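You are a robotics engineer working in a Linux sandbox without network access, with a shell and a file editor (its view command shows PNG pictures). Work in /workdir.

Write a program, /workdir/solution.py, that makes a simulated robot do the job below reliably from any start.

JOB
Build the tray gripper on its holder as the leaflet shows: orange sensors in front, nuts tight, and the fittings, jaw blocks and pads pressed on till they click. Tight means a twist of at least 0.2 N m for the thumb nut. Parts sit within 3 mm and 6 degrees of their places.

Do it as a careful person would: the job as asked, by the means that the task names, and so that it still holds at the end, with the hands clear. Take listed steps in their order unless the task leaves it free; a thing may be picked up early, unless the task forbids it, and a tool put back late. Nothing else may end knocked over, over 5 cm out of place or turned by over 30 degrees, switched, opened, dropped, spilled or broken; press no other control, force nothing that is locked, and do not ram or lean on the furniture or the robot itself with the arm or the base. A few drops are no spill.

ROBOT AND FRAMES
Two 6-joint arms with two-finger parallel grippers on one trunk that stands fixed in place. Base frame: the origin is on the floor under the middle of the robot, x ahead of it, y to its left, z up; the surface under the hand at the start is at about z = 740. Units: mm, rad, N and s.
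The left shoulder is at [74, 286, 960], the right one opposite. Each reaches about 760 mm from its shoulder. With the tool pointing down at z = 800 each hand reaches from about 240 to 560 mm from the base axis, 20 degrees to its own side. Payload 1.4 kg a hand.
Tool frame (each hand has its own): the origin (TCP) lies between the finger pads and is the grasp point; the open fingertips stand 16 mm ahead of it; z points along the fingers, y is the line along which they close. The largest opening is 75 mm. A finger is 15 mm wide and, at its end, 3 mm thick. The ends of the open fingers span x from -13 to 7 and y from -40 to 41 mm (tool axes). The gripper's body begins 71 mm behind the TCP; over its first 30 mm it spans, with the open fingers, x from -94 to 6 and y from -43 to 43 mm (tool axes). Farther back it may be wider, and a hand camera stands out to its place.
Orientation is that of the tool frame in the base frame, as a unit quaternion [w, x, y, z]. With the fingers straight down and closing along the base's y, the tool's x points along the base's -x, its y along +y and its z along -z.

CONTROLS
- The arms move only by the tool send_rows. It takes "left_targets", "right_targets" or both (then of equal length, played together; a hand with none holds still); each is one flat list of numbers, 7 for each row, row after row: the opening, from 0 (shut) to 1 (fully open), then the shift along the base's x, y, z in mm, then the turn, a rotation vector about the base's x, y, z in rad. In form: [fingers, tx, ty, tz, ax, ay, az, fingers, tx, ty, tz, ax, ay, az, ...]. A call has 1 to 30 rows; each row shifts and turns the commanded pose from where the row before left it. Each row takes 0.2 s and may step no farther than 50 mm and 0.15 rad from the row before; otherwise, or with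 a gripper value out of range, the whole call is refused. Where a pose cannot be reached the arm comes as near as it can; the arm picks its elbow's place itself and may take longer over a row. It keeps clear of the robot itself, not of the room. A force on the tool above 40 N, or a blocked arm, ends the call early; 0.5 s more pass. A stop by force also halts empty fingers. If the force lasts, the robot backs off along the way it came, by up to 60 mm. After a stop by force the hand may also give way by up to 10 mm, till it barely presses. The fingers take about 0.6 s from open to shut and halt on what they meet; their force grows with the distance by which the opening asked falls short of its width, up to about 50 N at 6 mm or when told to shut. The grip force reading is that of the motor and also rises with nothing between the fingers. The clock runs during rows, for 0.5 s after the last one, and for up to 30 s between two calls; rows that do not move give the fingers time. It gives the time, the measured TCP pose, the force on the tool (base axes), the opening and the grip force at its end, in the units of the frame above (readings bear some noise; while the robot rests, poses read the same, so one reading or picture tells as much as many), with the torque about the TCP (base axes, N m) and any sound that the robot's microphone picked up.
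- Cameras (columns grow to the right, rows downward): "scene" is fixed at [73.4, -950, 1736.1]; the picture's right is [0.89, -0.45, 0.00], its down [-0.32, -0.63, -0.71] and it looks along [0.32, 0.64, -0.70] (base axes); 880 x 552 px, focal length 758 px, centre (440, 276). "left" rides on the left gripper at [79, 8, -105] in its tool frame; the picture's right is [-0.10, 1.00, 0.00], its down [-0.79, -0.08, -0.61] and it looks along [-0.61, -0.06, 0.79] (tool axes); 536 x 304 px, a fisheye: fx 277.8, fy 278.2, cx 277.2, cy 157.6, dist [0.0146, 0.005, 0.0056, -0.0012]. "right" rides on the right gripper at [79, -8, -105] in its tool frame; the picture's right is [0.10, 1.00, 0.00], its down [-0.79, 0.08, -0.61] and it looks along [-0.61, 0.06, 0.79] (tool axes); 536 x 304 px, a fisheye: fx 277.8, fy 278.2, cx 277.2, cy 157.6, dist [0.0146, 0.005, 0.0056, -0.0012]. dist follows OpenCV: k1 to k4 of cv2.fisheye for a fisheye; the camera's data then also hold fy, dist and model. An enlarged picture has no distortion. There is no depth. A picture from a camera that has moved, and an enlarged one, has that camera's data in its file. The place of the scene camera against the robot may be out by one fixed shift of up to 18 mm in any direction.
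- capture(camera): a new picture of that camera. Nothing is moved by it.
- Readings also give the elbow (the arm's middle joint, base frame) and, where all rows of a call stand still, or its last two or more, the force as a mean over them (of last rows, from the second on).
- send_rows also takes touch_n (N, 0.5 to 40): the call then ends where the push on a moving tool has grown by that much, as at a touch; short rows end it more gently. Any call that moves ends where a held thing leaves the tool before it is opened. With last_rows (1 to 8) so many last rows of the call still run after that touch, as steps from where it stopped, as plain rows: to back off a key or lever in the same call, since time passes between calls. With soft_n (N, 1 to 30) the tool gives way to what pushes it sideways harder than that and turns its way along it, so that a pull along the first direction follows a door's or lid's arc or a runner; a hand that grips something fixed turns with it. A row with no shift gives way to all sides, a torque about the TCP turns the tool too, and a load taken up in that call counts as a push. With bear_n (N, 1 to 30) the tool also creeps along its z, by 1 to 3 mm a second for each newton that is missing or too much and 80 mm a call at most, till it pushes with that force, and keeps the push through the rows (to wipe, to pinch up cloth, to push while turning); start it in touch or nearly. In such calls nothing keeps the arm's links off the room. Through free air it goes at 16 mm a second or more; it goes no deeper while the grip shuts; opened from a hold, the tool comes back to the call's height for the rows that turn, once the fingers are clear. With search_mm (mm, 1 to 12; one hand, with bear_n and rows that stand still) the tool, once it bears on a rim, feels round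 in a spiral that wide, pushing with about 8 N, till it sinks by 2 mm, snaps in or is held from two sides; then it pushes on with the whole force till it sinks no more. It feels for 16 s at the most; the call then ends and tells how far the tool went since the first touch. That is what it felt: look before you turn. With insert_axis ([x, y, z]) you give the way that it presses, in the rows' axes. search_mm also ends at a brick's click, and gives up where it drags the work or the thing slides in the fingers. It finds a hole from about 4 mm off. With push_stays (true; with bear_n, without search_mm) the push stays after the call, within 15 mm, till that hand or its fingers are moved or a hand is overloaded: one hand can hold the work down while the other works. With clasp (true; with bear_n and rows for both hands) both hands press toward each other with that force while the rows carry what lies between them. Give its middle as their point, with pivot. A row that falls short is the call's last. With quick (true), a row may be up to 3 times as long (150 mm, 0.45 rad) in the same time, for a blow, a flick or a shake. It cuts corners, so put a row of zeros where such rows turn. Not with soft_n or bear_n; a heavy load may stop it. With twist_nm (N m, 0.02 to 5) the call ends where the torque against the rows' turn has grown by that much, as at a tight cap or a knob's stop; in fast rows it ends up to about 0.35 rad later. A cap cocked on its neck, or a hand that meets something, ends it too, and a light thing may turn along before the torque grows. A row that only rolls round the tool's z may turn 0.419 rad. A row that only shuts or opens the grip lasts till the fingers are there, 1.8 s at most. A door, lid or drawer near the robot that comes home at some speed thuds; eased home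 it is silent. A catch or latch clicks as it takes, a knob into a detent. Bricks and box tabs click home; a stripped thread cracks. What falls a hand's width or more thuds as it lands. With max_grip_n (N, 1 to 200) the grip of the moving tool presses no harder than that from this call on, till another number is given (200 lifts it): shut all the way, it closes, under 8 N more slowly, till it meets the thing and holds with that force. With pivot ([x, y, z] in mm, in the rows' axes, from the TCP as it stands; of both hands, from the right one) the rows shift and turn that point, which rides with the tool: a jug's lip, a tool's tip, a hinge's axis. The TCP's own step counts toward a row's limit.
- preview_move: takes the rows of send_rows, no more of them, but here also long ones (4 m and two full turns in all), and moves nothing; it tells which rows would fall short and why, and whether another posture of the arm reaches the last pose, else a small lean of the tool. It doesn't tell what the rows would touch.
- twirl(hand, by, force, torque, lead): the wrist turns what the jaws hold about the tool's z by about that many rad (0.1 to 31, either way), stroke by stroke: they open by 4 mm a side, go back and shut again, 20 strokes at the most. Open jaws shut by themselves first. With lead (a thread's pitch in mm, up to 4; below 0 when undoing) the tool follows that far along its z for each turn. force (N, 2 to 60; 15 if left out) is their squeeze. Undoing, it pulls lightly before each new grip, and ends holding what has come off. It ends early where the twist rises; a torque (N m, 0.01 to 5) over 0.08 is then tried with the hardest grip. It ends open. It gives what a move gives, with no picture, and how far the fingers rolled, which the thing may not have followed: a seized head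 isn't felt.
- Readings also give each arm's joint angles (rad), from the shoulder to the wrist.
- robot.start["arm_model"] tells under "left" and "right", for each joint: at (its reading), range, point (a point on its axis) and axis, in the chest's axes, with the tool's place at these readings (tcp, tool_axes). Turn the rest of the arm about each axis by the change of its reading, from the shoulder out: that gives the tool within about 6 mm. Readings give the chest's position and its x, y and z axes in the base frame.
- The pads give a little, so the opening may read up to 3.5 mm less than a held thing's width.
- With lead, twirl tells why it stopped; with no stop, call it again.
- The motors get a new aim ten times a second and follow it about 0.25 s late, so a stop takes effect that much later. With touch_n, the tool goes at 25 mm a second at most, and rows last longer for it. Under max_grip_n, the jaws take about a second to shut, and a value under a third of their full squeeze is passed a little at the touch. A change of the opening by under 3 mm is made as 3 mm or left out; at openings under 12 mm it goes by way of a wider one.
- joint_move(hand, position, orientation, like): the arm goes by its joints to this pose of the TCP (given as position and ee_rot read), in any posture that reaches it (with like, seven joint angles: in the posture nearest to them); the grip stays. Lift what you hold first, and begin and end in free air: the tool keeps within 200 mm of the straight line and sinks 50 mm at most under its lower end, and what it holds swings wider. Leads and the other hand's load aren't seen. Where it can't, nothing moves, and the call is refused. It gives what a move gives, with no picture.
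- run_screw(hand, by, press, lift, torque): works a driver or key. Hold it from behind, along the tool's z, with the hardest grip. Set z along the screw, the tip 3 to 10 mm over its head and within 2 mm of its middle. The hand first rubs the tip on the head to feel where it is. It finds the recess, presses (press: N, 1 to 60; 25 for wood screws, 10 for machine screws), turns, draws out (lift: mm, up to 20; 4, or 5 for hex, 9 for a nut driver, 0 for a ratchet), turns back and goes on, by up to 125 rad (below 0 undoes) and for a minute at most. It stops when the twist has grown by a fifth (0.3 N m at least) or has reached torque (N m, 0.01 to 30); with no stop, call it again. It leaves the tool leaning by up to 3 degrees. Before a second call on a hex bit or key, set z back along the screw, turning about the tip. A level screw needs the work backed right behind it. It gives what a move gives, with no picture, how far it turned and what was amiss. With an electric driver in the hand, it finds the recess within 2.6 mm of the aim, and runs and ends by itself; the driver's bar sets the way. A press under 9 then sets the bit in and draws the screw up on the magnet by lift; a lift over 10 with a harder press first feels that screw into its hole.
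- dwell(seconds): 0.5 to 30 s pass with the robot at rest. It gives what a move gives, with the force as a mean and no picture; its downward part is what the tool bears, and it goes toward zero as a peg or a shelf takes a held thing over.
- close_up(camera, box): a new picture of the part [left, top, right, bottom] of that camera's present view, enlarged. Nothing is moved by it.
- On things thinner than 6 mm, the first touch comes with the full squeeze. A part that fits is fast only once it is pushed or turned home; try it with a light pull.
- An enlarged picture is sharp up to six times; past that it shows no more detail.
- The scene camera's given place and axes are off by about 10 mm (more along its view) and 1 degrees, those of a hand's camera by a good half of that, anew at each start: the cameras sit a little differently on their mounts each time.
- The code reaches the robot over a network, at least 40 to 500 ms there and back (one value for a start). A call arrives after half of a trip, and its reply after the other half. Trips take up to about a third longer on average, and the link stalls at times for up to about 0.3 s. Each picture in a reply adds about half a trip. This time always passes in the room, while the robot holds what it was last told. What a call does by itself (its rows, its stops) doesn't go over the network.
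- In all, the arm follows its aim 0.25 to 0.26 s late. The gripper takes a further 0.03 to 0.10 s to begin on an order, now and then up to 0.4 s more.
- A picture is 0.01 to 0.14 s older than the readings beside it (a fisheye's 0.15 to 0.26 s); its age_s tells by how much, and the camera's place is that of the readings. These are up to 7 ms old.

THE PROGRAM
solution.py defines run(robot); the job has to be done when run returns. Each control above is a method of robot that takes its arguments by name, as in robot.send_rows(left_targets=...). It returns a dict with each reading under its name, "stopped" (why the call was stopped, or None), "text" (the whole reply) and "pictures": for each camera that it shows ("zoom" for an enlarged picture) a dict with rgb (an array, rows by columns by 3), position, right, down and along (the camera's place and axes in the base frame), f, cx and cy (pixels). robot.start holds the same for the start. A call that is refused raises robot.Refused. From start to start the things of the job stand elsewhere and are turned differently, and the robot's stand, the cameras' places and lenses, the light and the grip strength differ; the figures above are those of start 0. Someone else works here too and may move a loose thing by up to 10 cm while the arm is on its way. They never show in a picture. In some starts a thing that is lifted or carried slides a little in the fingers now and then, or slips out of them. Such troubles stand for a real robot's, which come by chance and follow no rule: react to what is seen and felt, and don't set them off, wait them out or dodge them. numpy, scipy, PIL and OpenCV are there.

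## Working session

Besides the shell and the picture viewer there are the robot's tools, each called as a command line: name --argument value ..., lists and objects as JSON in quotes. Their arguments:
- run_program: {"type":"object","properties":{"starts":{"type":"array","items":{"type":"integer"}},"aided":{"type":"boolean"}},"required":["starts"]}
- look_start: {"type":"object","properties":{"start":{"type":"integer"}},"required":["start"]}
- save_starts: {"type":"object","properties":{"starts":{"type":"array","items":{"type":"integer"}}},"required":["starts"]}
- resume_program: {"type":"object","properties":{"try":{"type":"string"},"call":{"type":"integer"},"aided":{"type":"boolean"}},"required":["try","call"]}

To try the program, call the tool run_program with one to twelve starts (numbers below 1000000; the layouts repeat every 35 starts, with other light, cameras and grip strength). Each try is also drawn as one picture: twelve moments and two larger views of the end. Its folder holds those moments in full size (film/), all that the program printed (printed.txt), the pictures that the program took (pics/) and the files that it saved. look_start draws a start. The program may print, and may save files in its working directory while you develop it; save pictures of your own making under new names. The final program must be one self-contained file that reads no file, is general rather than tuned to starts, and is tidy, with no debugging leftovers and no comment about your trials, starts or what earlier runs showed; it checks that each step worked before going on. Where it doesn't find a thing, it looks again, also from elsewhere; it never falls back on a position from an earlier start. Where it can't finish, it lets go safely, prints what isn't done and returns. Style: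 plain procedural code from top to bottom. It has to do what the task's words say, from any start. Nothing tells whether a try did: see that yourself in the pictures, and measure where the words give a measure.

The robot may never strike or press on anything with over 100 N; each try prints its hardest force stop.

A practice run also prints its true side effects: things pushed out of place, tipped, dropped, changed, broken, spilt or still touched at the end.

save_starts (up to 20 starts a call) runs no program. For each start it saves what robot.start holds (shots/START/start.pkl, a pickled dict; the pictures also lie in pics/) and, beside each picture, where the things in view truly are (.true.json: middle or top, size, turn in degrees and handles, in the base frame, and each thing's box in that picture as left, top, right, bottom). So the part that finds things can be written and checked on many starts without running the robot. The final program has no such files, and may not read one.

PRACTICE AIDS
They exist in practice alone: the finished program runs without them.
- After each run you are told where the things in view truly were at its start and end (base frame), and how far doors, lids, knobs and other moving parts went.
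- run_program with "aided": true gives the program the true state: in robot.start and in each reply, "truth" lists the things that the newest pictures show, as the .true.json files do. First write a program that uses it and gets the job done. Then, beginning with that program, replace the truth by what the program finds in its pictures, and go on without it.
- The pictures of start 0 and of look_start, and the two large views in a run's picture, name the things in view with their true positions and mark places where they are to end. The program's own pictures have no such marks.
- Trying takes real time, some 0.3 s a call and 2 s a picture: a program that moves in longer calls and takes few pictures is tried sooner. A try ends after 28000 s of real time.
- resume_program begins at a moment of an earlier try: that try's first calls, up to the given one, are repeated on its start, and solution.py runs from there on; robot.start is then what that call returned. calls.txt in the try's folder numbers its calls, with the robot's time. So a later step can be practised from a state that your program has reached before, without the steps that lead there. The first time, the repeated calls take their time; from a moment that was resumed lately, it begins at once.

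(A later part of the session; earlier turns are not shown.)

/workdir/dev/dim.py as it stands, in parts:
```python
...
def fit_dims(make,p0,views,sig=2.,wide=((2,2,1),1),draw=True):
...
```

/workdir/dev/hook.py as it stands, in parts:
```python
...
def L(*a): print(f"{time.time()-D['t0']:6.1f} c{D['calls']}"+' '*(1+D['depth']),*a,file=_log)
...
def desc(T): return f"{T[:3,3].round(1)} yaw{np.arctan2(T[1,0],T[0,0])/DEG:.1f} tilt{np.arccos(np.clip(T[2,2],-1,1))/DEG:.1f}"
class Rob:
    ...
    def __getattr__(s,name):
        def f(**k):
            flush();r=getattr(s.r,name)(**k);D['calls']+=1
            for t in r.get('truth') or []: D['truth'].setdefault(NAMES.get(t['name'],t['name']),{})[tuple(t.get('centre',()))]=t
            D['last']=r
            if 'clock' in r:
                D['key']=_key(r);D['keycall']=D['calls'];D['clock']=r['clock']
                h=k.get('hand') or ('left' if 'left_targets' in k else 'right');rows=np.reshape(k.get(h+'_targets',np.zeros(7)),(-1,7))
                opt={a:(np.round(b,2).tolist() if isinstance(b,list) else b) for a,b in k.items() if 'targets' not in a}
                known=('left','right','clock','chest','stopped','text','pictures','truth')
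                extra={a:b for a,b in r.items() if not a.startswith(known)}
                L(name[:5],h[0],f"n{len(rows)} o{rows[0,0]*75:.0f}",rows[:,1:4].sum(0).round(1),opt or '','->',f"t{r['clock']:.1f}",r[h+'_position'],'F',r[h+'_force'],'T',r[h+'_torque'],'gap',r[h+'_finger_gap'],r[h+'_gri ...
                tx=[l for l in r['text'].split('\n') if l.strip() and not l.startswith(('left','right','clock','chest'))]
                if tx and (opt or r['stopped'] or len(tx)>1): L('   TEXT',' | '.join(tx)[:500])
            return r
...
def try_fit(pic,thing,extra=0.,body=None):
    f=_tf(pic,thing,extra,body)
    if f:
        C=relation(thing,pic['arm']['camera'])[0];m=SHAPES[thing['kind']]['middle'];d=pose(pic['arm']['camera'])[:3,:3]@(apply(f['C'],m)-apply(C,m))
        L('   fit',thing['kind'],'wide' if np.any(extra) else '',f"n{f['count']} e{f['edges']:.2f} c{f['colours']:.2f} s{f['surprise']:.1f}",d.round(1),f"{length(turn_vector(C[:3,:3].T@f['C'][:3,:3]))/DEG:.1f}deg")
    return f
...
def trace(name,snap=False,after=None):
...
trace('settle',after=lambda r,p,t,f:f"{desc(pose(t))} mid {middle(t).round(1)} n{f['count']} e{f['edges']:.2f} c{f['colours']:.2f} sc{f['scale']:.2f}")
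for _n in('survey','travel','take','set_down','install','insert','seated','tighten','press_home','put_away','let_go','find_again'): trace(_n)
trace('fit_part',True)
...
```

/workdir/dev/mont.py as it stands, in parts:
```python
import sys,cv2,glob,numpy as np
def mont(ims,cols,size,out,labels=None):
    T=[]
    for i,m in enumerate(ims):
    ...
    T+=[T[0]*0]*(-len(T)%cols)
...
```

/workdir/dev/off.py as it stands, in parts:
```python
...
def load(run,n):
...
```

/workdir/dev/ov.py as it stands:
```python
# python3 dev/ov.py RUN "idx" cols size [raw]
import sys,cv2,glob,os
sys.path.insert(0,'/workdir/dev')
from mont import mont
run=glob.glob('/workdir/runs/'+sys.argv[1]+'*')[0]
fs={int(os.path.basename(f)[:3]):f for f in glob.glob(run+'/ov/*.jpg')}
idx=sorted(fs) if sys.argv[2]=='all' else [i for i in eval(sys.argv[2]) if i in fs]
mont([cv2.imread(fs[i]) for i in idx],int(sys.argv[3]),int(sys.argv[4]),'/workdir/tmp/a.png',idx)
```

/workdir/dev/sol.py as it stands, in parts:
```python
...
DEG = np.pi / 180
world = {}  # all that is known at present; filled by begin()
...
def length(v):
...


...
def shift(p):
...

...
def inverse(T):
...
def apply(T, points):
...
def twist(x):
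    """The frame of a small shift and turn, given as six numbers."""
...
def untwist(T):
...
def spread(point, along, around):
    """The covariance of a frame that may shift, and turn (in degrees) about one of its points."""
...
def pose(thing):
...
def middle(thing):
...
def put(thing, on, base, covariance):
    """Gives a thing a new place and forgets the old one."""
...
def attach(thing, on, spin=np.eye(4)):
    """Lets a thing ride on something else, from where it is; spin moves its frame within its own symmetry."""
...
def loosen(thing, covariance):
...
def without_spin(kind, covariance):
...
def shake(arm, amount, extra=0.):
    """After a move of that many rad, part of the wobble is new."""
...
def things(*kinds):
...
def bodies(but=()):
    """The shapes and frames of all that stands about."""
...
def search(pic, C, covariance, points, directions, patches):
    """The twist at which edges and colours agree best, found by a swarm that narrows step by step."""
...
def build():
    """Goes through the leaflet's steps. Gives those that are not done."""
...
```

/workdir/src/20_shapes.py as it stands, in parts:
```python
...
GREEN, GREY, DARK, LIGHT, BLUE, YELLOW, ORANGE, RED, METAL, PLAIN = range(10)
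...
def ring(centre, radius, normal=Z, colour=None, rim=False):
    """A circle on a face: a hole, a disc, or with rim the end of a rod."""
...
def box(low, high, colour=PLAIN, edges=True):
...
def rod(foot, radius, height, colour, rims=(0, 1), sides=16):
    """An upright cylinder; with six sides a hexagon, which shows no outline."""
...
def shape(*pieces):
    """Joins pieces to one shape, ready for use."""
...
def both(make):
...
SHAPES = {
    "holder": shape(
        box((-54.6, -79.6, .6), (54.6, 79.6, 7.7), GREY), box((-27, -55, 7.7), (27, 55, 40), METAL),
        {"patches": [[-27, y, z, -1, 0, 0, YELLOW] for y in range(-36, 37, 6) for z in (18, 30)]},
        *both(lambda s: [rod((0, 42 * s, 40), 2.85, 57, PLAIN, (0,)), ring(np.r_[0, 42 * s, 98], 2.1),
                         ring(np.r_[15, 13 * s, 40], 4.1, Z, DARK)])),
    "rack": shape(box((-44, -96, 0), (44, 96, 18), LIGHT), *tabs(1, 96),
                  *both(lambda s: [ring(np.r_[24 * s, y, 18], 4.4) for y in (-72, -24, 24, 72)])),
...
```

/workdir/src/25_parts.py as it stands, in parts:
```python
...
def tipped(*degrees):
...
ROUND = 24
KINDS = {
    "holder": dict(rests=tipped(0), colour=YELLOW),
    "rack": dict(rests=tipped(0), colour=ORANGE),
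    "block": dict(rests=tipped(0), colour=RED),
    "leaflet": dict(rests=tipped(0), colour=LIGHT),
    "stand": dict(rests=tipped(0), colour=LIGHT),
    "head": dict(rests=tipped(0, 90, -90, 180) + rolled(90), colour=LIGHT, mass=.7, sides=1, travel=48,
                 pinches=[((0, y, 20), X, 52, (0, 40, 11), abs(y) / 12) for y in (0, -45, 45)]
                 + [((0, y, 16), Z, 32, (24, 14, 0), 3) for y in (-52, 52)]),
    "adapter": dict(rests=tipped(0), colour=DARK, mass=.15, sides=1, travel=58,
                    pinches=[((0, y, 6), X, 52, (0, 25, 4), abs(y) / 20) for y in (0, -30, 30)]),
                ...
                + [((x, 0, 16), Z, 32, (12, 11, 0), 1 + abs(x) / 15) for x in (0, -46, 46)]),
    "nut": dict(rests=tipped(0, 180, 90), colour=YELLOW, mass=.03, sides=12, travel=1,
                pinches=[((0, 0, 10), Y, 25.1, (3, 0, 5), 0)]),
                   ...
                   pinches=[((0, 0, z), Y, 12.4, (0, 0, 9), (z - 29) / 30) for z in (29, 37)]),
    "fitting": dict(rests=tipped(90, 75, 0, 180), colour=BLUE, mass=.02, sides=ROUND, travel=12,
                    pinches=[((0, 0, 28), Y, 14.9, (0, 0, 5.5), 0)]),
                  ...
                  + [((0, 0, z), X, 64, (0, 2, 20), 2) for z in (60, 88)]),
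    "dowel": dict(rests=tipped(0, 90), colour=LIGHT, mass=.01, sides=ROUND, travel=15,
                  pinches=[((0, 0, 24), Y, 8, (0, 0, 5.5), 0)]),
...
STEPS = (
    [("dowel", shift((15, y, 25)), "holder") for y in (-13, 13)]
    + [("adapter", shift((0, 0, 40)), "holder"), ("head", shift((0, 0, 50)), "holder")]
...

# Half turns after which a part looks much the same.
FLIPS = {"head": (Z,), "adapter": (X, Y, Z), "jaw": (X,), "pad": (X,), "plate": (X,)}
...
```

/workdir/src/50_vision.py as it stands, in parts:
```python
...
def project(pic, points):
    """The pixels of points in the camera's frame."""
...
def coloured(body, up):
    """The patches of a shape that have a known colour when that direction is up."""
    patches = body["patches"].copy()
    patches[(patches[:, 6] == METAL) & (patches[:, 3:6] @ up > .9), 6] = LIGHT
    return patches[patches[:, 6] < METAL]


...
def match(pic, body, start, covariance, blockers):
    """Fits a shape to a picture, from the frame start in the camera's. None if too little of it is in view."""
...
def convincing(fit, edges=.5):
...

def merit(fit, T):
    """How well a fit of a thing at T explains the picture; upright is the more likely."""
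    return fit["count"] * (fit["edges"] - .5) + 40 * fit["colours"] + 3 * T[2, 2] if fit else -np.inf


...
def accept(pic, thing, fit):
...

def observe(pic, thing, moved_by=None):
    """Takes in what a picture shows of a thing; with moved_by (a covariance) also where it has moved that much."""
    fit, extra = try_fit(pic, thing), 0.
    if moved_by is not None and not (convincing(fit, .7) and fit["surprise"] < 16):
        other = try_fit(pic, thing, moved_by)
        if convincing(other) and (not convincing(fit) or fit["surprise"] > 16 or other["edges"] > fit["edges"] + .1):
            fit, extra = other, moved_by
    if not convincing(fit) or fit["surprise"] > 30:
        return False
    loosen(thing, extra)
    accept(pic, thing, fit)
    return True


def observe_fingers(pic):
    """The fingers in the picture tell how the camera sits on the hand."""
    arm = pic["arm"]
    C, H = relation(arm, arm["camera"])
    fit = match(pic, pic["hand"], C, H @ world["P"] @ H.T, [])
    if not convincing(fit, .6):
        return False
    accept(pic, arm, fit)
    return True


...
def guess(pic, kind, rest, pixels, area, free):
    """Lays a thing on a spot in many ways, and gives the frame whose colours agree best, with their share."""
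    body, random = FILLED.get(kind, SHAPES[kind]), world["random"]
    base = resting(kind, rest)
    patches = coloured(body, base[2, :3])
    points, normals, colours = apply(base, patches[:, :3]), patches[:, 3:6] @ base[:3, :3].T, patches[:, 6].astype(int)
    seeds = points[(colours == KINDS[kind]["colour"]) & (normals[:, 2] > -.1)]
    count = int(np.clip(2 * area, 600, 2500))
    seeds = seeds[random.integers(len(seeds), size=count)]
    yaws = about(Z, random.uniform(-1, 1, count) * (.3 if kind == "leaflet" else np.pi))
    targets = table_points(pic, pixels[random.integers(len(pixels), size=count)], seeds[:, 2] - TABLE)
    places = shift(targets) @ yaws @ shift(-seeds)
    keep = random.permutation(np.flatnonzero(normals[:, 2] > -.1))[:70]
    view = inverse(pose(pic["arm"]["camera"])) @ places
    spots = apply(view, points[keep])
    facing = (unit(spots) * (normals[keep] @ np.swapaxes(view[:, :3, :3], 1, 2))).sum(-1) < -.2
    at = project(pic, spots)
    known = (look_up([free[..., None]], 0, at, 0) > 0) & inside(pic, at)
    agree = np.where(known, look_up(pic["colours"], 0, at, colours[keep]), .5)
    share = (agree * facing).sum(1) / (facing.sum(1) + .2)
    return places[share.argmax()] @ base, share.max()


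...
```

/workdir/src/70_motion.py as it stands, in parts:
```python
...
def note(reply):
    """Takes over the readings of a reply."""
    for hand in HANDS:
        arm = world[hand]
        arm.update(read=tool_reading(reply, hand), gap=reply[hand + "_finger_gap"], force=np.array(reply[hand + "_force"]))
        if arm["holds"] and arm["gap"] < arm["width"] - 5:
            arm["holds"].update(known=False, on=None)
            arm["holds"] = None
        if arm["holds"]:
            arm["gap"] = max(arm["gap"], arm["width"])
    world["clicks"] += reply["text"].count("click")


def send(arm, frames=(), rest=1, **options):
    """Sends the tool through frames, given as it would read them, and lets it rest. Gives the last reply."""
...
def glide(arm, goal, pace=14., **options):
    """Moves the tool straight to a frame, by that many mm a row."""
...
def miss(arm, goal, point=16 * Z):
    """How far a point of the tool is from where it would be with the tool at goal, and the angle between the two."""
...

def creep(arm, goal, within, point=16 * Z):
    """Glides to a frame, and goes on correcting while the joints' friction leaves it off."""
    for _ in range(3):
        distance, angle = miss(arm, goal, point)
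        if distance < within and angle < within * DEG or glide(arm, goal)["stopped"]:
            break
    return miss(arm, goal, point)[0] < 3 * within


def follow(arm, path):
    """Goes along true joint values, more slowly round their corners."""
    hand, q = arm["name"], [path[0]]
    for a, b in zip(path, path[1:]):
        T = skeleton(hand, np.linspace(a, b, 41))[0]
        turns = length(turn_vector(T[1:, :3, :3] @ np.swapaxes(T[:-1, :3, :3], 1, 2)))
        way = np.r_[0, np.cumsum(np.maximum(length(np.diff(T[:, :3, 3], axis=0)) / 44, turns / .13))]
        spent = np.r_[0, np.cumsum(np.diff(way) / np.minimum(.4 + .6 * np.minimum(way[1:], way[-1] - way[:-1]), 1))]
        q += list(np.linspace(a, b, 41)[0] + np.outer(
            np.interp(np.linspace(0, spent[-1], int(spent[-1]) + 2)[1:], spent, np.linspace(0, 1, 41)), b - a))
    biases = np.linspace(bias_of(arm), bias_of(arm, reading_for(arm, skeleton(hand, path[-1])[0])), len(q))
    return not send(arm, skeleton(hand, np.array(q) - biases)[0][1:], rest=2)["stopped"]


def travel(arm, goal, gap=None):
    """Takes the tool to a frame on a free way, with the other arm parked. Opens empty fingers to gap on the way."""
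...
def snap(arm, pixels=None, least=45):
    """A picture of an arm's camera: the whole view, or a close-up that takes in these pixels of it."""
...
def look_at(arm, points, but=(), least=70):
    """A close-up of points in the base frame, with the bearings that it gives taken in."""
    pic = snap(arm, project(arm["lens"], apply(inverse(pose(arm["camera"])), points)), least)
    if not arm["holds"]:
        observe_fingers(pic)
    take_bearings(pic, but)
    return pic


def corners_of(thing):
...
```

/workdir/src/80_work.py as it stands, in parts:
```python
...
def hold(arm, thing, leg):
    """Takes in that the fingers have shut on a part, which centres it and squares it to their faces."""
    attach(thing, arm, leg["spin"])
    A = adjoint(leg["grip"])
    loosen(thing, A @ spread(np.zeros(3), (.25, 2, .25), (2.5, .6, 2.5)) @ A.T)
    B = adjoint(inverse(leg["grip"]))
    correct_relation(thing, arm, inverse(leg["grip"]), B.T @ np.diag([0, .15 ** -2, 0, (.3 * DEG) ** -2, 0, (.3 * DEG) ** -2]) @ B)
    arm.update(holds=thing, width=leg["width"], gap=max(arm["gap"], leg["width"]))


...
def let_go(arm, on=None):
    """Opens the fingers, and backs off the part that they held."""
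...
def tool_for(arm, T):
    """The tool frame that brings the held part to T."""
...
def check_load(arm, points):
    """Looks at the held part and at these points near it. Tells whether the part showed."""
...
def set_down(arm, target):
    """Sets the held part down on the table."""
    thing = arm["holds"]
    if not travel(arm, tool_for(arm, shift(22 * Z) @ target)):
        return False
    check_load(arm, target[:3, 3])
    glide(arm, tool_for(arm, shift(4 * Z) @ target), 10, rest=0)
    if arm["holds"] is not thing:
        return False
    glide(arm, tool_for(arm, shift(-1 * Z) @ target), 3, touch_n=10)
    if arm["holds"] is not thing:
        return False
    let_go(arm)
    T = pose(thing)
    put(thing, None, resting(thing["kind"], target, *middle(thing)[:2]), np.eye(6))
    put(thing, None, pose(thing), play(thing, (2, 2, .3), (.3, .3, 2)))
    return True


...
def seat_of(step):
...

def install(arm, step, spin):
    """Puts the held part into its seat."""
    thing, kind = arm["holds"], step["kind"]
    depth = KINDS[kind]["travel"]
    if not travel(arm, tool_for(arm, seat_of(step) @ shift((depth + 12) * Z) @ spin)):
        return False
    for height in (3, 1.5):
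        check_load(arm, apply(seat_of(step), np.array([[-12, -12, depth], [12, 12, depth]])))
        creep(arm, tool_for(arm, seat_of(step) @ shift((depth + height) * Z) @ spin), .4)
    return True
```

```bash
cd /workdir; sed -n '/c84 /,$p' runs/008_start0/log.txt | grep -v -E "TRUTH|EST|travel" | cut -c1-260 | sed 's/ \+/ /g' | tail -32; python3 dev/ov.py 008 "[18,19,20,21,22,23,27,30]" 4 500
```

```text
 291.1 c104 PIC 38 l zoom f807
 291.1 c104 fit rack n36 e0.97 c1.00 s1.3 [-0.5 -0.4 0.6] 0.2deg
 291.2 c104 fit holder n30 e0.83 c0.83 s0.7 [-0.1 0.1 0.2] 0.1deg
 291.2 c104 fit nut n14 e0.71 c1.00 s0.7 [-0. -0.3 0.2] 0.0deg
 302.4 c105 send_ l n3 o0 [0. 0. 0.] {'bear_n': 10, 'search_mm': 3, 'insert_axis': [-0.0, 0.0, -1.0]} -> t189.4 [433.3, -41.1, 809.6] F [0.5, -0.4, 2.7] T [-0.01, -0.04, 0.01] gap 51.2 49.4 stopped in row 3 (left hand): it sank and bears again, or is held fr
 302.4 c105 TEXT left joints allow a turn about the tool's z of: [1.047, -2.967] | the left tool went since the first touch: [0.2, -0.4, -33.7] | stopped in row 3 (left hand): it sank and bears again, or is held from two sides; the commanded pose is now t
 302.4 c105 REL [-0.5 -0.7 6.3] yaw0.1 tilt0.6
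 304.6 c106 PIC 39 l zoom f807
 304.6 c106 fit holder n71 e0.72 c1.00 s3.1 [ 0.4 -0.4 0.7] 0.2deg
 304.6 c106 fit nut n16 e0.88 c1.00 s0.3 [ 0.1 0.1 -0.2] 0.1deg
 304.6 c106 fit dowel n38 e0.24 c0.20 s2.6 [-0.9 -0.4 0.3] 0.1deg
 304.7 c106 fit dowel n32 e0.91 c0.20 s5.0 [-0.3 0. 1.1] 0.1deg
 304.7 c106 fit adapter n101 e0.21 c0.96 s1.2 [ 0. -0. -0.2] 0.1deg
 304.7 c106 fit adapter wide n101 e0.95 c0.96 s1.2 [-0. -0.3 0.7] 5.4deg
 304.7 c106 REL [ 0.6 -0.5 6.1] yaw-0.1 tilt5.7
 306.8 c107 send_ l n3 o0 [0. 0. 0.] -> t191.4 [433.3, -41.0, 809.6] F [-0.6, -0.1, 2.0] T [0.01, -0.06, 0.0] gap 51.2 49.5 
 306.8 c107 REL [-0.7 -0.6 6.3] yaw0.1 tilt5.7
 306.8 c107 > let_go left holder
 308.0 c108 send_ l n1 o62 [0. 0. 0.] -> t192.5 [433.3, -40.6, 809.1] F [0.4, -0.2, 0.1] T [0.01, -0.01, -0.03] gap 62.0 0.2 
 309.9 c109 send_ l n5 o62 [ 0.4 13.3 39.8] -> t194.2 [434.0, -27.5, 847.3] F [0.1, 0.2, -0.3] T [0.02, -0.04, 0.01] gap 62.0 0.1 
 309.9 c109 < let_go None 
 309.9 c109 REL [-0.5 -0.8 6.5] yaw0.1 tilt5.7
 311.7 c110 PIC 40 l zoom f831
 311.8 c110 fit holder n119 e0.76 c1.00 s1.0 [0.2 0. 0.4] 0.1deg
 311.8 c110 fit nut n49 e0.67 c0.79 s0.3 [-0. -0.1 0.2] 0.1deg
 311.8 c110 fit dowel n34 e0.26 c0.20 s1.7 [ 0.9 0.6 -1.5] 0.7deg
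 311.9 c110 fit dowel n32 e0.94 c0.80 s3.5 [-0.4 -0. 0.9] 0.1deg
 311.9 c110 fit adapter n107 e0.96 c1.00 s18.0 [ 1.2 0.2 -0. ] 0.5deg
 311.9 c110 fit adapter wide n106 e0.97 c1.00 s4.4 [ 1.2 0.2 -0. ] 0.6deg
 311.9 c110 REL [ 0.5 -0.6 6. ] yaw0.0 tilt5.7
 311.9 c110 < fit_part True 
 312.0 c110 missing []
```

View /workdir/tmp/a.png

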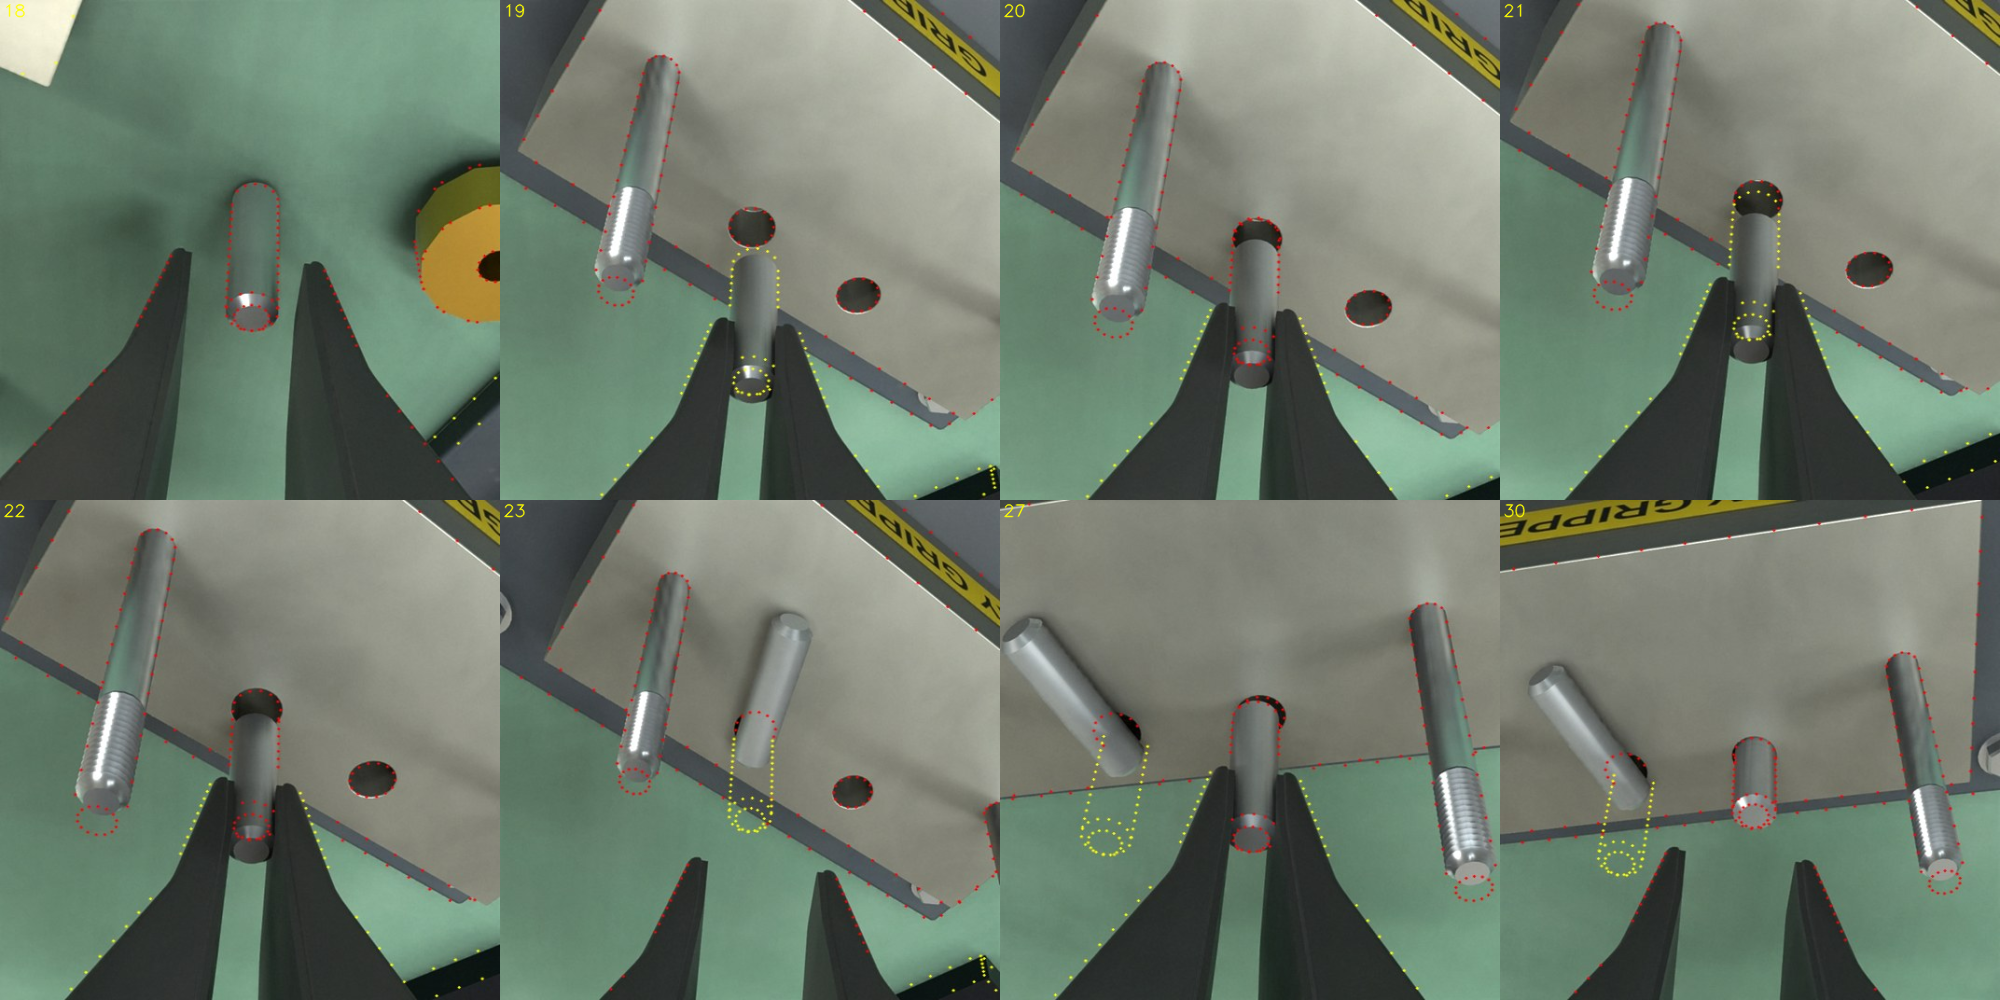

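```bash
cd /workdir; grep -A1 "c105 " runs/008_start0/log.txt | cut -c1-700 | tail -3; tail -5 runs/008_start0/calls.txt | cut -c1-300; python3 - <<'EOF'
import re,numpy as np
np.set_printoptions(precision=1,suppress=True)
cmd={'l':np.array([270,45,997.7]),'r':np.array([319.4,-232,997.7])};E={'l':[],'r':[]}
for l in open('runs/008_start0/log.txt'):
    m=re.search(r'c(\d+) +send_ (.) n(\d+) o\d+ \[(.*?)\] (.*?)-> t\S+ \[(.*?)\]',l)
    if m:
        h=m[2];d=np.array(m[4].split(),float);p=np.array(m[6].split(','),float);cmd[h]=cmd[h]+d
        print(m[1],h,m[3],d,p-cmd[h],m[5][:12],end=' | ')
        if 'bear' in m[5]: cmd[h]=p
EOF
```

```text
 302.4 c105      TEXT left joints allow a turn about the tool's z of: [1.047, -2.967] | the left tool went since the first touch: [0.2, -0.4, -33.7] | stopped in row 3 (left hand): it sank and bears again, or is held from two sides; the commanded pose is now the measured one
 302.4 c105   REL [-0.5 -0.7  6.3] yaw0.1 tilt0.6
 304.6 c106   PIC 39 l zoom f807
106 189.6 s close_up
107 191.4 s send_rows
108 192.5 s send_rows
109 194.2 s send_rows
110 194.4 s close_up
1 l 15 [-56.1 426.7 -20. ] [-1.4  0.4 -0.8]   | 2 r 5 [-50.8  58.6 -11.7] [-0.5 -0.1 -0.6]   | 8 r 9 [  -0.7 -247.7    2.7] [ 0.2 -0.8 -0.2]   | 11 r 6 [130.4   0.1 -16.7] [-0.5 -1.1  0.8]   | 14 r 9 [  0.8 251.   -2.3] [-0.3 -0.5  0.7]   | 18 r 6 [ 99.8   0.2 -18.5] [-1.   0.5  1.2]   | 21 r 8 [-120.5  -29.9 -137.2] [0.3 0.7 1. ]   | 23 r 5 [  4.9   4.4 -37.9] [ 0.5 -0.5  1.3]   | 25 r 2 [ 0.1  1.4 -2. ] [-0.1 -1.   1.4]   | 26 r 2 [ 0.1  1.  -0.5] [ 0.  -1.1  0.3]   | 27 r 2 [-0.  -0.1  1.1] [ 0.4 -0.8  0.1]   | 28 r 1 [0. 0. 0.] [ 0.8 -0.5  0.5]   | 29 r 3 [ 0.1  0.  29.8] [-0.3 -0.1 -0.8]   | 30 r 12 [ 62.7 131.7  24.1] [-0.8 -0.2  0.1]   | 32 r 2 [ 1.3 -0.3 -9.3] [-0.3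  0.1  0.6]   | 33 r 2 [-0.5 -0.1 -0.7] [ 0.2 -0.6 -0.2]   | 34 r 2 [-0.7  0.5  0.8] [ 0.4 -0.3  0. ]   | 36 r 2 [-0.1  0.2  1.5] [-0.4 -0.9 -1.1]   | 37 r 2 [0.8 0.7 1.4] [-0.2 -0.8 -1.2]   | 39 r 3 [0. 0. 0.] [ 0.2  0.6 -7.4] {'bear_n': 1 | 41 r 3 [0. 0. 0.] [ 0.   0.  -0.1]   | 42 r 1 [0. 0. 0.] [-0.4 -0.1  0.4]   | 43 r 5 [-7.2 -3.6 40.9] [ 0.1  1.  -7.8]   | 45 r 18 [-187.3 -269.9  -32.7] [ 0.2  2.3 -6.3]   | 47 r 6 [  0.9 -10.1 -40.3] [-0.2  2.6 -5.4]   | 49 r 2 [ 0.4 -0.3 -2.8] [ 0.2  2.2 -5.9]   | 50 r 1 [0. 0. 0.] [ 0.1  2.1 -5.8]   | 51 r 3 [-0.   0.  29.7] [-0.2  2.6 -6.1]   | 52 r 16 [192.  304.6  25. ] [-0.1  2.  -4.7]   | 54 r 2 [ -1.1   1.8 -11.4] [-0.5  1.  -4.1]   | 55 r 2 [ 0.5  0.7 -0.9] [-0.1  1.7 -4.3]   | 56 r 2 [-0.4 -0.7  0.2] [-1.   1.9 -6.2]   | 58 r 2 [0.3 0.5 1. ] [-0.6  0.9 -6.4]   | 59 r 2 [0.  1.  0.2] [ 1.   1.4 -5.3]   | 60 r 2 [-1.8 -0.6 -1.7] [ 0.7  1.8 -6.6]   | 62 r 3 [0. 0. 0.] [  2.1  -0.5 -19.5] {'bear_n': 1 | 64 r 3 [0. 0. 0.] [0. 0. 0.]   | 65 r 1 [0. 0. 0.] [0.  0.5 1. ]   | 66 r 5 [-6.8  1.5 41.2] [ 1.3 -1.3 -7.2]   | 68 r 18 [-225.3 -442.   141.8] [ 1.7 -0.9 -5.4]   | 69 l 17 [ 318.5 -393.  -179.2] [-1.3  0.2  1.1]   | 71 l 2 [ 7.  -2.2 -8.2] [-1.6  0.1 -0.4]   | 72 l 5 [  9.7  -1.2 -29. ] [-1.9  0.   0.3]   | 74 l 2 [ 1.2 -1.5 -1.8] [-1.4 -0.1 -0.8]   | 75 l 2 [-0.1  0.8  0.8] [-1.3 -0.5 -1.2]   | 76 l 2 [-0.1  0.7  0.4] [-0.3 -1.   0.1]   | 77 l 1 [0. 0. 0.] [-0.8 -0.6 -0.8]   | 78 l 3 [ 0.1 -0.  30. ] [-2.7  0.5 -2.9]   | 79 l 16 [-85.9 324.6  -4.5] [-3.  -0.3 -2.4]   | 81 l 2 [ -0.7  -0.1 -18.7] [-2.8 -0.5 -0.8]   | 82 l 4 [ 0.8  0.7 -7.3] [-2.3 -1.1  0.1] {'touch_n':  | 83 l 1 [0. 0. 0.] [-1.5 -0.7 -0.2]   | 84 l 5 [-4.2 12.2 39.9] [-1.5 -1.1 -2.6]   | 85 l 28 [  7.2 -33.6   3.3] [-0.7 -0.6 -0.8]   | 87 l 6 [ -6.   11.7 -40.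 ] [-0.1 -1.8  0.1]   | 89 l 2 [-1.   4.  -3.2] [-0.6 -1.5 -0.1]   | 90 l 2 [ 1.1 -1.6  0.2] [ 0.2 -0.8 -0.6]   | 91 l 2 [-0.6 -2.5  0.4] [-0.8 -0.7 -1. ]   | 92 l 1 [0. 0. 0.] [-0.8 -0.7 -1.1]   | 93 l 3 [ 0.1  0.  30. ] [-1.6 -1.  -2.6]   | 94 l 30 [ -26.8 -431.3   81.2] [-0.4  0.5 -0.3]   | 95 l 2 [0. 0. 0.] [-0.6  0.4 -0.2]   | 97 l 2 [-1.6 -1.8 -7.5] [-0.8  1.  -2.5]   | 98 l 2 [ 0.9 -0.3  2.5] [-1.5  0.7 -2.4]   | 99 l 2 [ 1.3  1.6 -0.2] [-2.   0.6 -1.2]   | 101 l 2 [ 0.7 -0.1 -2.5] [-2.   0.7 -2.1]   | 102 l 2 [1.1 0.3 0.5] [-2.  -0.1 -1.3]   | 103 l 2 [ 0.2  1.1 -0.9] [-2.5 -0.2 -1.7]   | 105 l 3 [0. 0. 0.] [ -3.5  -1.3 -54.3] {'bear_n': 1 | 107 l 3 [0. 0. 0.] [0.  0.1 0. ]   | 108 l 1 [0. 0. 0.] [ 0.   0.5 -0.5]   | 109 l 5 [ 0.4 13.3 39.8] [ 0.3  0.3 -2.1]   | 
```

```bash
cd /workdir
cd dev; cat > t1.py <<'EOF'
from dim import *
import dim,sol
dim.bodies=lambda but=():sol.bodies(list(but)+[t for t in things('dowel') if t['done']])
mk=lambda p: shape(box((-p[0],-p[1],.6),(p[0],p[1],p[2]),GREY),box((-p[3],-p[4],p[2]),(p[3],p[4],40),METAL),*both(lambda s:[rod((0,42*s,40),p[5],52.5,PLAIN,(0,)),ring(np.r_[0,42*s,p[6]],p[7]),ring(np.r_[p[8],13*s,40],p[9],Z,DARK)]))
fit_dims(mk,[54.6,79.6,7.7,27,55,2.85,95.5,2.1,15,4.1],[('008',n,'holder',0) for n in (19,20,21,23,27,30,36,37)],wide=((1,1,1),.5))
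EOF
python3 t1.py
```

```text
dims [54.63 79.8   7.32 26.98 54.97  2.89 95.48  1.98 14.91  4.31] +- [0.17 0.3  0.37 0.03 0.04 0.01 0.19 0.02 0.04 0.02] res [np.float64(0.12), np.float64(0.15), np.float64(0.16), np.float64(0.18), np.float64(0.17), np.float64(0.13), np.float64(0.21), np.float64(0.38)]
```

```bash
cd /workdir; python3 - <<'EOF'
p='src/20_shapes.py';s=open(p).read()
old=s[s.index('    "holder": shape('):s.index('    "rack": shape(')]
new='''    "holder": shape(
        box((-54.6, -79.7, .6), (54.6, 79.7, 7.4), GREY), box((-27, -55, 7.4), (27, 55, 40), METAL),
        {"patches": [[-27, y, z, -1, 0, 0, YELLOW] for y in range(-36, 37, 6) for z in (18, 30)]},
        *both(lambda s: [rod((0, 42 * s, 40), 2.9, 54.3, PLAIN, (0,)), ring(np.r_[0, 42 * s, 95.5], 2),
                         ring(np.r_[15, 13 * s, 40], 4.3, Z, DARK)])),
'''
s=s.replace(old,new);open(p,'w').write(s)

p='src/25_parts.py';s=open(p).read()
s=s.replace('shift((15, y, 25))','shift((15, y, 28))').replace('sides=ROUND, travel=15,','sides=ROUND, travel=12,').replace('sides=1, travel=48','sides=1, travel=45.5').replace('sides=1, travel=58','sides=1, travel=55.5').replace('sides=12, travel=1,','sides=12, travel=13.5,')
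s=s.replace('''# Half turns after''','''CLICKING = ("fitting", "jaw", "pad")

# Half turns after''')
open(p,'w').write(s)

p='src/50_vision.py';s=open(p).read()
s=s.replace('''(patches[:, 3:6] @ up > .9), 6] = LIGHT''','''(patches[:, 3:6] @ up > .9), 6] = GREY''')
s=s.replace('''    seeds = points[(colours == KINDS[kind]["colour"]) & (normals[:, 2] > -.1)]
''','''    colours[(colours == GREY) & (kind != "holder")] = KINDS[kind]["colour"] if kind in ("head", "plate") else GREY
    seeds = points[(colours == KINDS[kind]["colour"]) & (normals[:, 2] > -.1)]
''')
old=s[s.index('def observe(pic'):s.index('def observe_fingers')]
new='''def observe(pic, thing, moved_by=None):
    """Takes in what a picture shows of a thing; with moved_by (a covariance) also where it has moved that much."""
    fit, extra = try_fit(pic, thing), 0.
    if moved_by is not None and not (convincing(fit, .85) and fit["surprise"] < 14):
        other = try_fit(pic, thing, moved_by)
        if convincing(other) and merit(other) > merit(fit) + (-2 if fit and fit["surprise"] > 14 else 3):
            fit, extra = other, moved_by
    if not convincing(fit) or fit["surprise"] > 30:
        return False
    loosen(thing, extra)
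    accept(pic, thing, fit)
    return True


'''
s=s.replace(old,new)
s=s.replace('def merit(fit, T):','def merit(fit, T=np.eye(4)):').replace('''+ 40 * fit["colours"] + 3''','''+ 15 * fit["colours"] + 3''')
s=s.replace('''    fit = match(pic, pic["hand"], C, H @ world["P"] @ H.T, [])''','''    load = [(SHAPES[arm["holds"]["kind"]], pose(arm["holds"]))] if arm["holds"] else []
    fit = match(pic, pic["hand"], C, H @ world["P"] @ H.T, load)''')
open(p,'w').write(s)
s=open('src/25_parts.py').read().replace('"dowel": dict(rests=tipped(0, 90), colour=LIGHT','"dowel": dict(rests=tipped(0, 90), colour=GREY');open('src/25_parts.py','w').write(s)

p='src/70_motion.py';s=open(p).read()
s=s.replace('''        if arm["holds"]:
            arm["gap"] = max(arm["gap"], arm["width"])
''','')
old=s[s.index('def creep'):s.index('def follow')]
new='''def creep(arm, goal, within, point=16 * Z):
    """Glides to a frame, and corrects once more if the joints' friction leaves the tool off it."""
    for _ in range(2):
        distance, angle = miss(arm, goal, point)
        if distance < within and angle < within * DEG:
            break
        share = 1 - .25 * (distance < 2)
        if glide(arm, pose(arm) @ twist(share * untwist(inverse(pose(arm)) @ goal)))["stopped"]:
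            break


def push(arm, way, force, pace=3.):
    """Moves the tool by up to way, until it meets that force. Tells whether it did."""
    start, count = arm["read"], int(length(way) / pace) + 1
    if send(arm, shift(np.outer(np.arange(1, count + 1) / count, way)) @ start, 0, touch_n=force)["stopped"]:
        return True
    beyond = start[:3, 3] + way - arm["read"][:3, 3]
    if length(beyond) > 2.5:
        send(arm, shift(np.outer([-.5, -1], beyond)) @ arm["read"], 0)
    return False


'''
s=s.replace(old,new)
s=s.replace('''    if not arm["holds"]:
        observe_fingers(pic)
''','''    observe_fingers(pic)
''')
open(p,'w').write(s)

p='src/80_work.py';s=open(p).read()
s=s.replace('''width=leg["width"], gap=max(arm["gap"], leg["width"]))''','''width=leg["width"])''')
s=s.replace('''    glide(arm, tool_for(arm, shift(-1 * Z) @ target), 3, touch_n=10)
''','''    push(arm, -9 * Z, 4, 2.5)
''')
old=s[s.index('def install'):]
new='''def height_over(step, thing):
    """How far a part still has to go into its seat."""
    return (inverse(seat_of(step)) @ pose(thing))[2, 3]


def aim(arm, step, spin, height):
    """Looks at the held part and the mouth of its seat, and brings the part that high over the mouth."""
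    thing, depth = arm["holds"], KINDS[step["kind"]]["travel"]
    seen = check_load(arm, apply(seat_of(step), np.array([[-12, -12, depth], [12, 12, depth]])))
    if arm["holds"] is thing:
        creep(arm, tool_for(arm, seat_of(step) @ shift((depth + height) * Z) @ spin), .6)
    return seen and arm["holds"] is thing


def push_in(arm, step, force):
    """Pushes the held part along its seat's axis. Gives how far it still has to go."""
    thing = arm["holds"]
    push(arm, -seat_of(step)[:3, 2] * (height_over(step, thing) + 4 + 1.2 * force), force, 3 if force < 10 else 4.5)
    shake(arm, 0, force / 20)
    return height_over(step, thing)


def enter(arm, step, spin):
    """Gets the held part into the mouth of its seat. Tells whether it went in."""
    thing, depth = arm["holds"], KINDS[step["kind"]]["travel"]
    if not travel(arm, tool_for(arm, seat_of(step) @ shift((depth + 12) * Z) @ spin)):
        return False
    aim(arm, step, spin, 3)
    for attempt in range(4):
        if arm["holds"] is not thing or not aim(arm, step, spin, 2):
            continue
        height = push_in(arm, step, 5)
        if height < depth - 3:
            return True
        if attempt > 1:
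            send(arm, rest=2, bear_n=9, search_mm=4, insert_axis=(-seat_of(step)[:3, 2]).tolist())
            if push_in(arm, step, 3) < depth - 3:
                return True
        glide(arm, shift(4 * seat_of(step)[:3, 2]) @ pose(arm))
    return False


def seated(arm, thing, step, spin):
    """Looks whether a part that was let go sits in its seat."""
    put(thing, step["on"], step["seat"] @ spin, without_spin(step["kind"], spread(np.zeros(3), .3, (1, 1, .6))))
    pic = look_at(arm, corners_of(thing), [thing])
    return observe(pic, thing, without_spin(step["kind"], spread(np.zeros(3), (.3, .3, 3), 2))) and abs(height_over(step, thing)) < 1.5


def install(arm, step, spin):
    """Puts the held part into its seat."""
    thing, kind = arm["holds"], step["kind"]
    if not enter(arm, step, spin):
        return False
    clicks = world["clicks"]
    if kind in CLICKING:
        push_in(arm, step, 30)
    elif height_over(step, thing) > 1.5:
        push_in(arm, step, 12)
    let_go(arm, step["on"])
    seated(arm, thing, step, spin)
    attach(thing, step["on"], inverse(spin))
    return True


'''
s=s.replace(old,new);open(p,'w').write(s)
p='dev/hook.py';s=open(p).read()
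s=s.replace("'let_go','find_again'): trace(_n)","'enter','find_again'): trace(_n)\ntrace('push_in',after=lambda r,arm,step,f:desc(inverse(seat_of(step))@pose(arm['holds'])) if arm['holds'] else '')\ntrace('seated',after=lambda r,arm,t,step,spin:desc(inverse(seat_of(step))@pose(t)))").replace("'insert','seated',","")
s=s.replace("' | '.join(tx)[:500]","' | '.join(tx)[:700]").replace("if l.strip() and not l.startswith(('left','right','clock','chest'))]","if l.strip() and not l.startswith(('left','right','clock','chest','stopped'))]").replace("if tx and (opt or r['stopped'] or len(tx)>1)","if tx")
s=s.replace("r['stopped'] or '',extra","(r['stopped'] or '').replace('; the commanded pose is now the measured one',' [reset]'),extra")
open(p,'w').write(s)
EOF
cat > dev/e1.py <<'EOF'
_inst=install
def install(arm,step,spin):
    if step['kind']!='nut': return _inst(arm,step,spin)
    t=arm['holds'];rel=lambda:L('REL',desc(inverse(seat_of(step))@pose(t)),'tool',desc(pose(arm)))
    travel(arm,tool_for(arm,seat_of(step)@shift(25*Z)@spin));aim(arm,step,spin,3);aim(arm,step,spin,2);push_in(arm,step,5);check_load(arm,middle(t));rel()
    for i in range(8):
        r=world['robot'].twirl(hand=arm['name'],by=6.28,lead=1,torque=.4);arm['holds']=None;note(r);L('TOOL',desc(inverse(seat_of(step))@pose(arm)))
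        snap(arm,project(arm['lens'],apply(inverse(pose(arm['camera'])),apply(seat_of(step),np.array([[0,0,0],[0,0,30]])))),70)
        if r['stopped']: break
    return True
_g=grips_of
def grips_of(kind):
    g=_g(kind)
    if kind=='nut': k=g['frames'][:,2,2]<-.999;g={a:b[k] for a,b in g.items()}
    return g
def main():
    world['steps']=world['steps'][:5];build()
EOF
python3 build.py dev/hook.py dev/e1.py; cat > dev/lg.sh <<'EOF'
#!/bin/bash
# dev/lg.sh RUN [from-call to-call]  : compact log
f=$(ls -d /workdir/runs/$1*|head -1)/log.txt
awk -v a=${2:-0} -v b=${3:-99999} '{c=substr($2,2)+0; if(c>=a&&c<=b)print}' $f | grep -v -E "TRUTH|EST |travel True|> travel|> plan|> settle" | sed 's/ \+/ /g; s/\[ /[/g' | cut -c1-${W:-240}
EOF
chmod +x dev/lg.sh
```

```text
1815 lines
```

run_program --starts '[0]'

```text
start 0: the program ran to its end; ended at 251 s after 149 calls; force stops 0; side effects: none; picture: runs/009_start0/film.png
truly, at the start (base frame, mm): adapter plate middle [550.0, 69.0, 745.0], turned 164.0 degrees; gripper head middle [370.0, 222.0, 760.0], turned 110.0 degrees; dowel pin middle [256.0, -340.0, 755.0], turned 124.0 degrees; finger plate middle [490.0, -243.0, 799.0], turned -90.0 degrees; lock pin middle [435.0, -374.0, 764.0], turned 90.0 degrees; tray sensor middle [301.0, -354.0, 768.0], turned -90.0 degrees; rubber buffer middle [252.0, -224.0, 757.0], turned -43.0 degrees; dowel pin middle [384.0, -195.0, 755.0], turned 56.0 degrees; finger plate middle [490.0, -287.0, 799.0], turned -90.0 degrees; lock pin middle [435.0, -426.0, 764.0], turned 90.0 degrees; tray sensor middle [349.0, -354.0, 768.0], turned -90.0 degrees; rubber buffer middle [527.0, -151.0, 756.0], turned -81.0 degrees; thumb nut middle [318.0,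 -47.0, 747.0], turned -47.0 degrees; air fitting middle [301.0, -306.0, 763.0], turned -90.0 degrees; jaw block middle [586.0, 166.0, 756.0], turned -90.0 degrees; finger pad middle [567.0, -321.0, 749.0], turned 140.0 degrees
truly, at the end (base frame, mm): adapter plate middle [430.0, -50.0, 785.0], turned -90.0 degrees; gripper head middle [430.0, -50.0, 810.0], turned -90.0 degrees; dowel pin middle [445.0, -37.0, 783.0], turned -146.0 degrees; finger plate middle [490.0, -243.0, 799.0], turned -90.0 degrees; lock pin middle [435.0, -374.0, 764.0], turned 90.0 degrees; tray sensor middle [301.0, -354.0, 768.0], turned -90.0 degrees; rubber buffer middle [252.0, -224.0, 757.0], turned -43.0 degrees; dowel pin middle [445.0, -63.0, 783.0], turned 59.0 degrees; finger plate middle [490.0, -287.0, 799.0], turned -90.0 degrees; lock pin middle [435.0, -426.0, 764.0], turned 90.0 degrees; tray sensor middle [349.0, -354.0, 768.0], turned -90.0 degrees; rubber buffer middle [527.0, -151.0, 756.0], turned -81.0 degrees; thumb nut middle [444.0, -78.0, 829.0], turned 133.0 degrees; air fitting middle [301.0, -306.0, 763.0], turned -90.0 degrees; jaw block middle [586.0, 166.0, 756.0], turned -90.0 degrees; finger pad middle [567.0, -321.0, 749.0], turned 140.0 degrees
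missing []
real 356 s, clock 250, calls 149, pics 48
```

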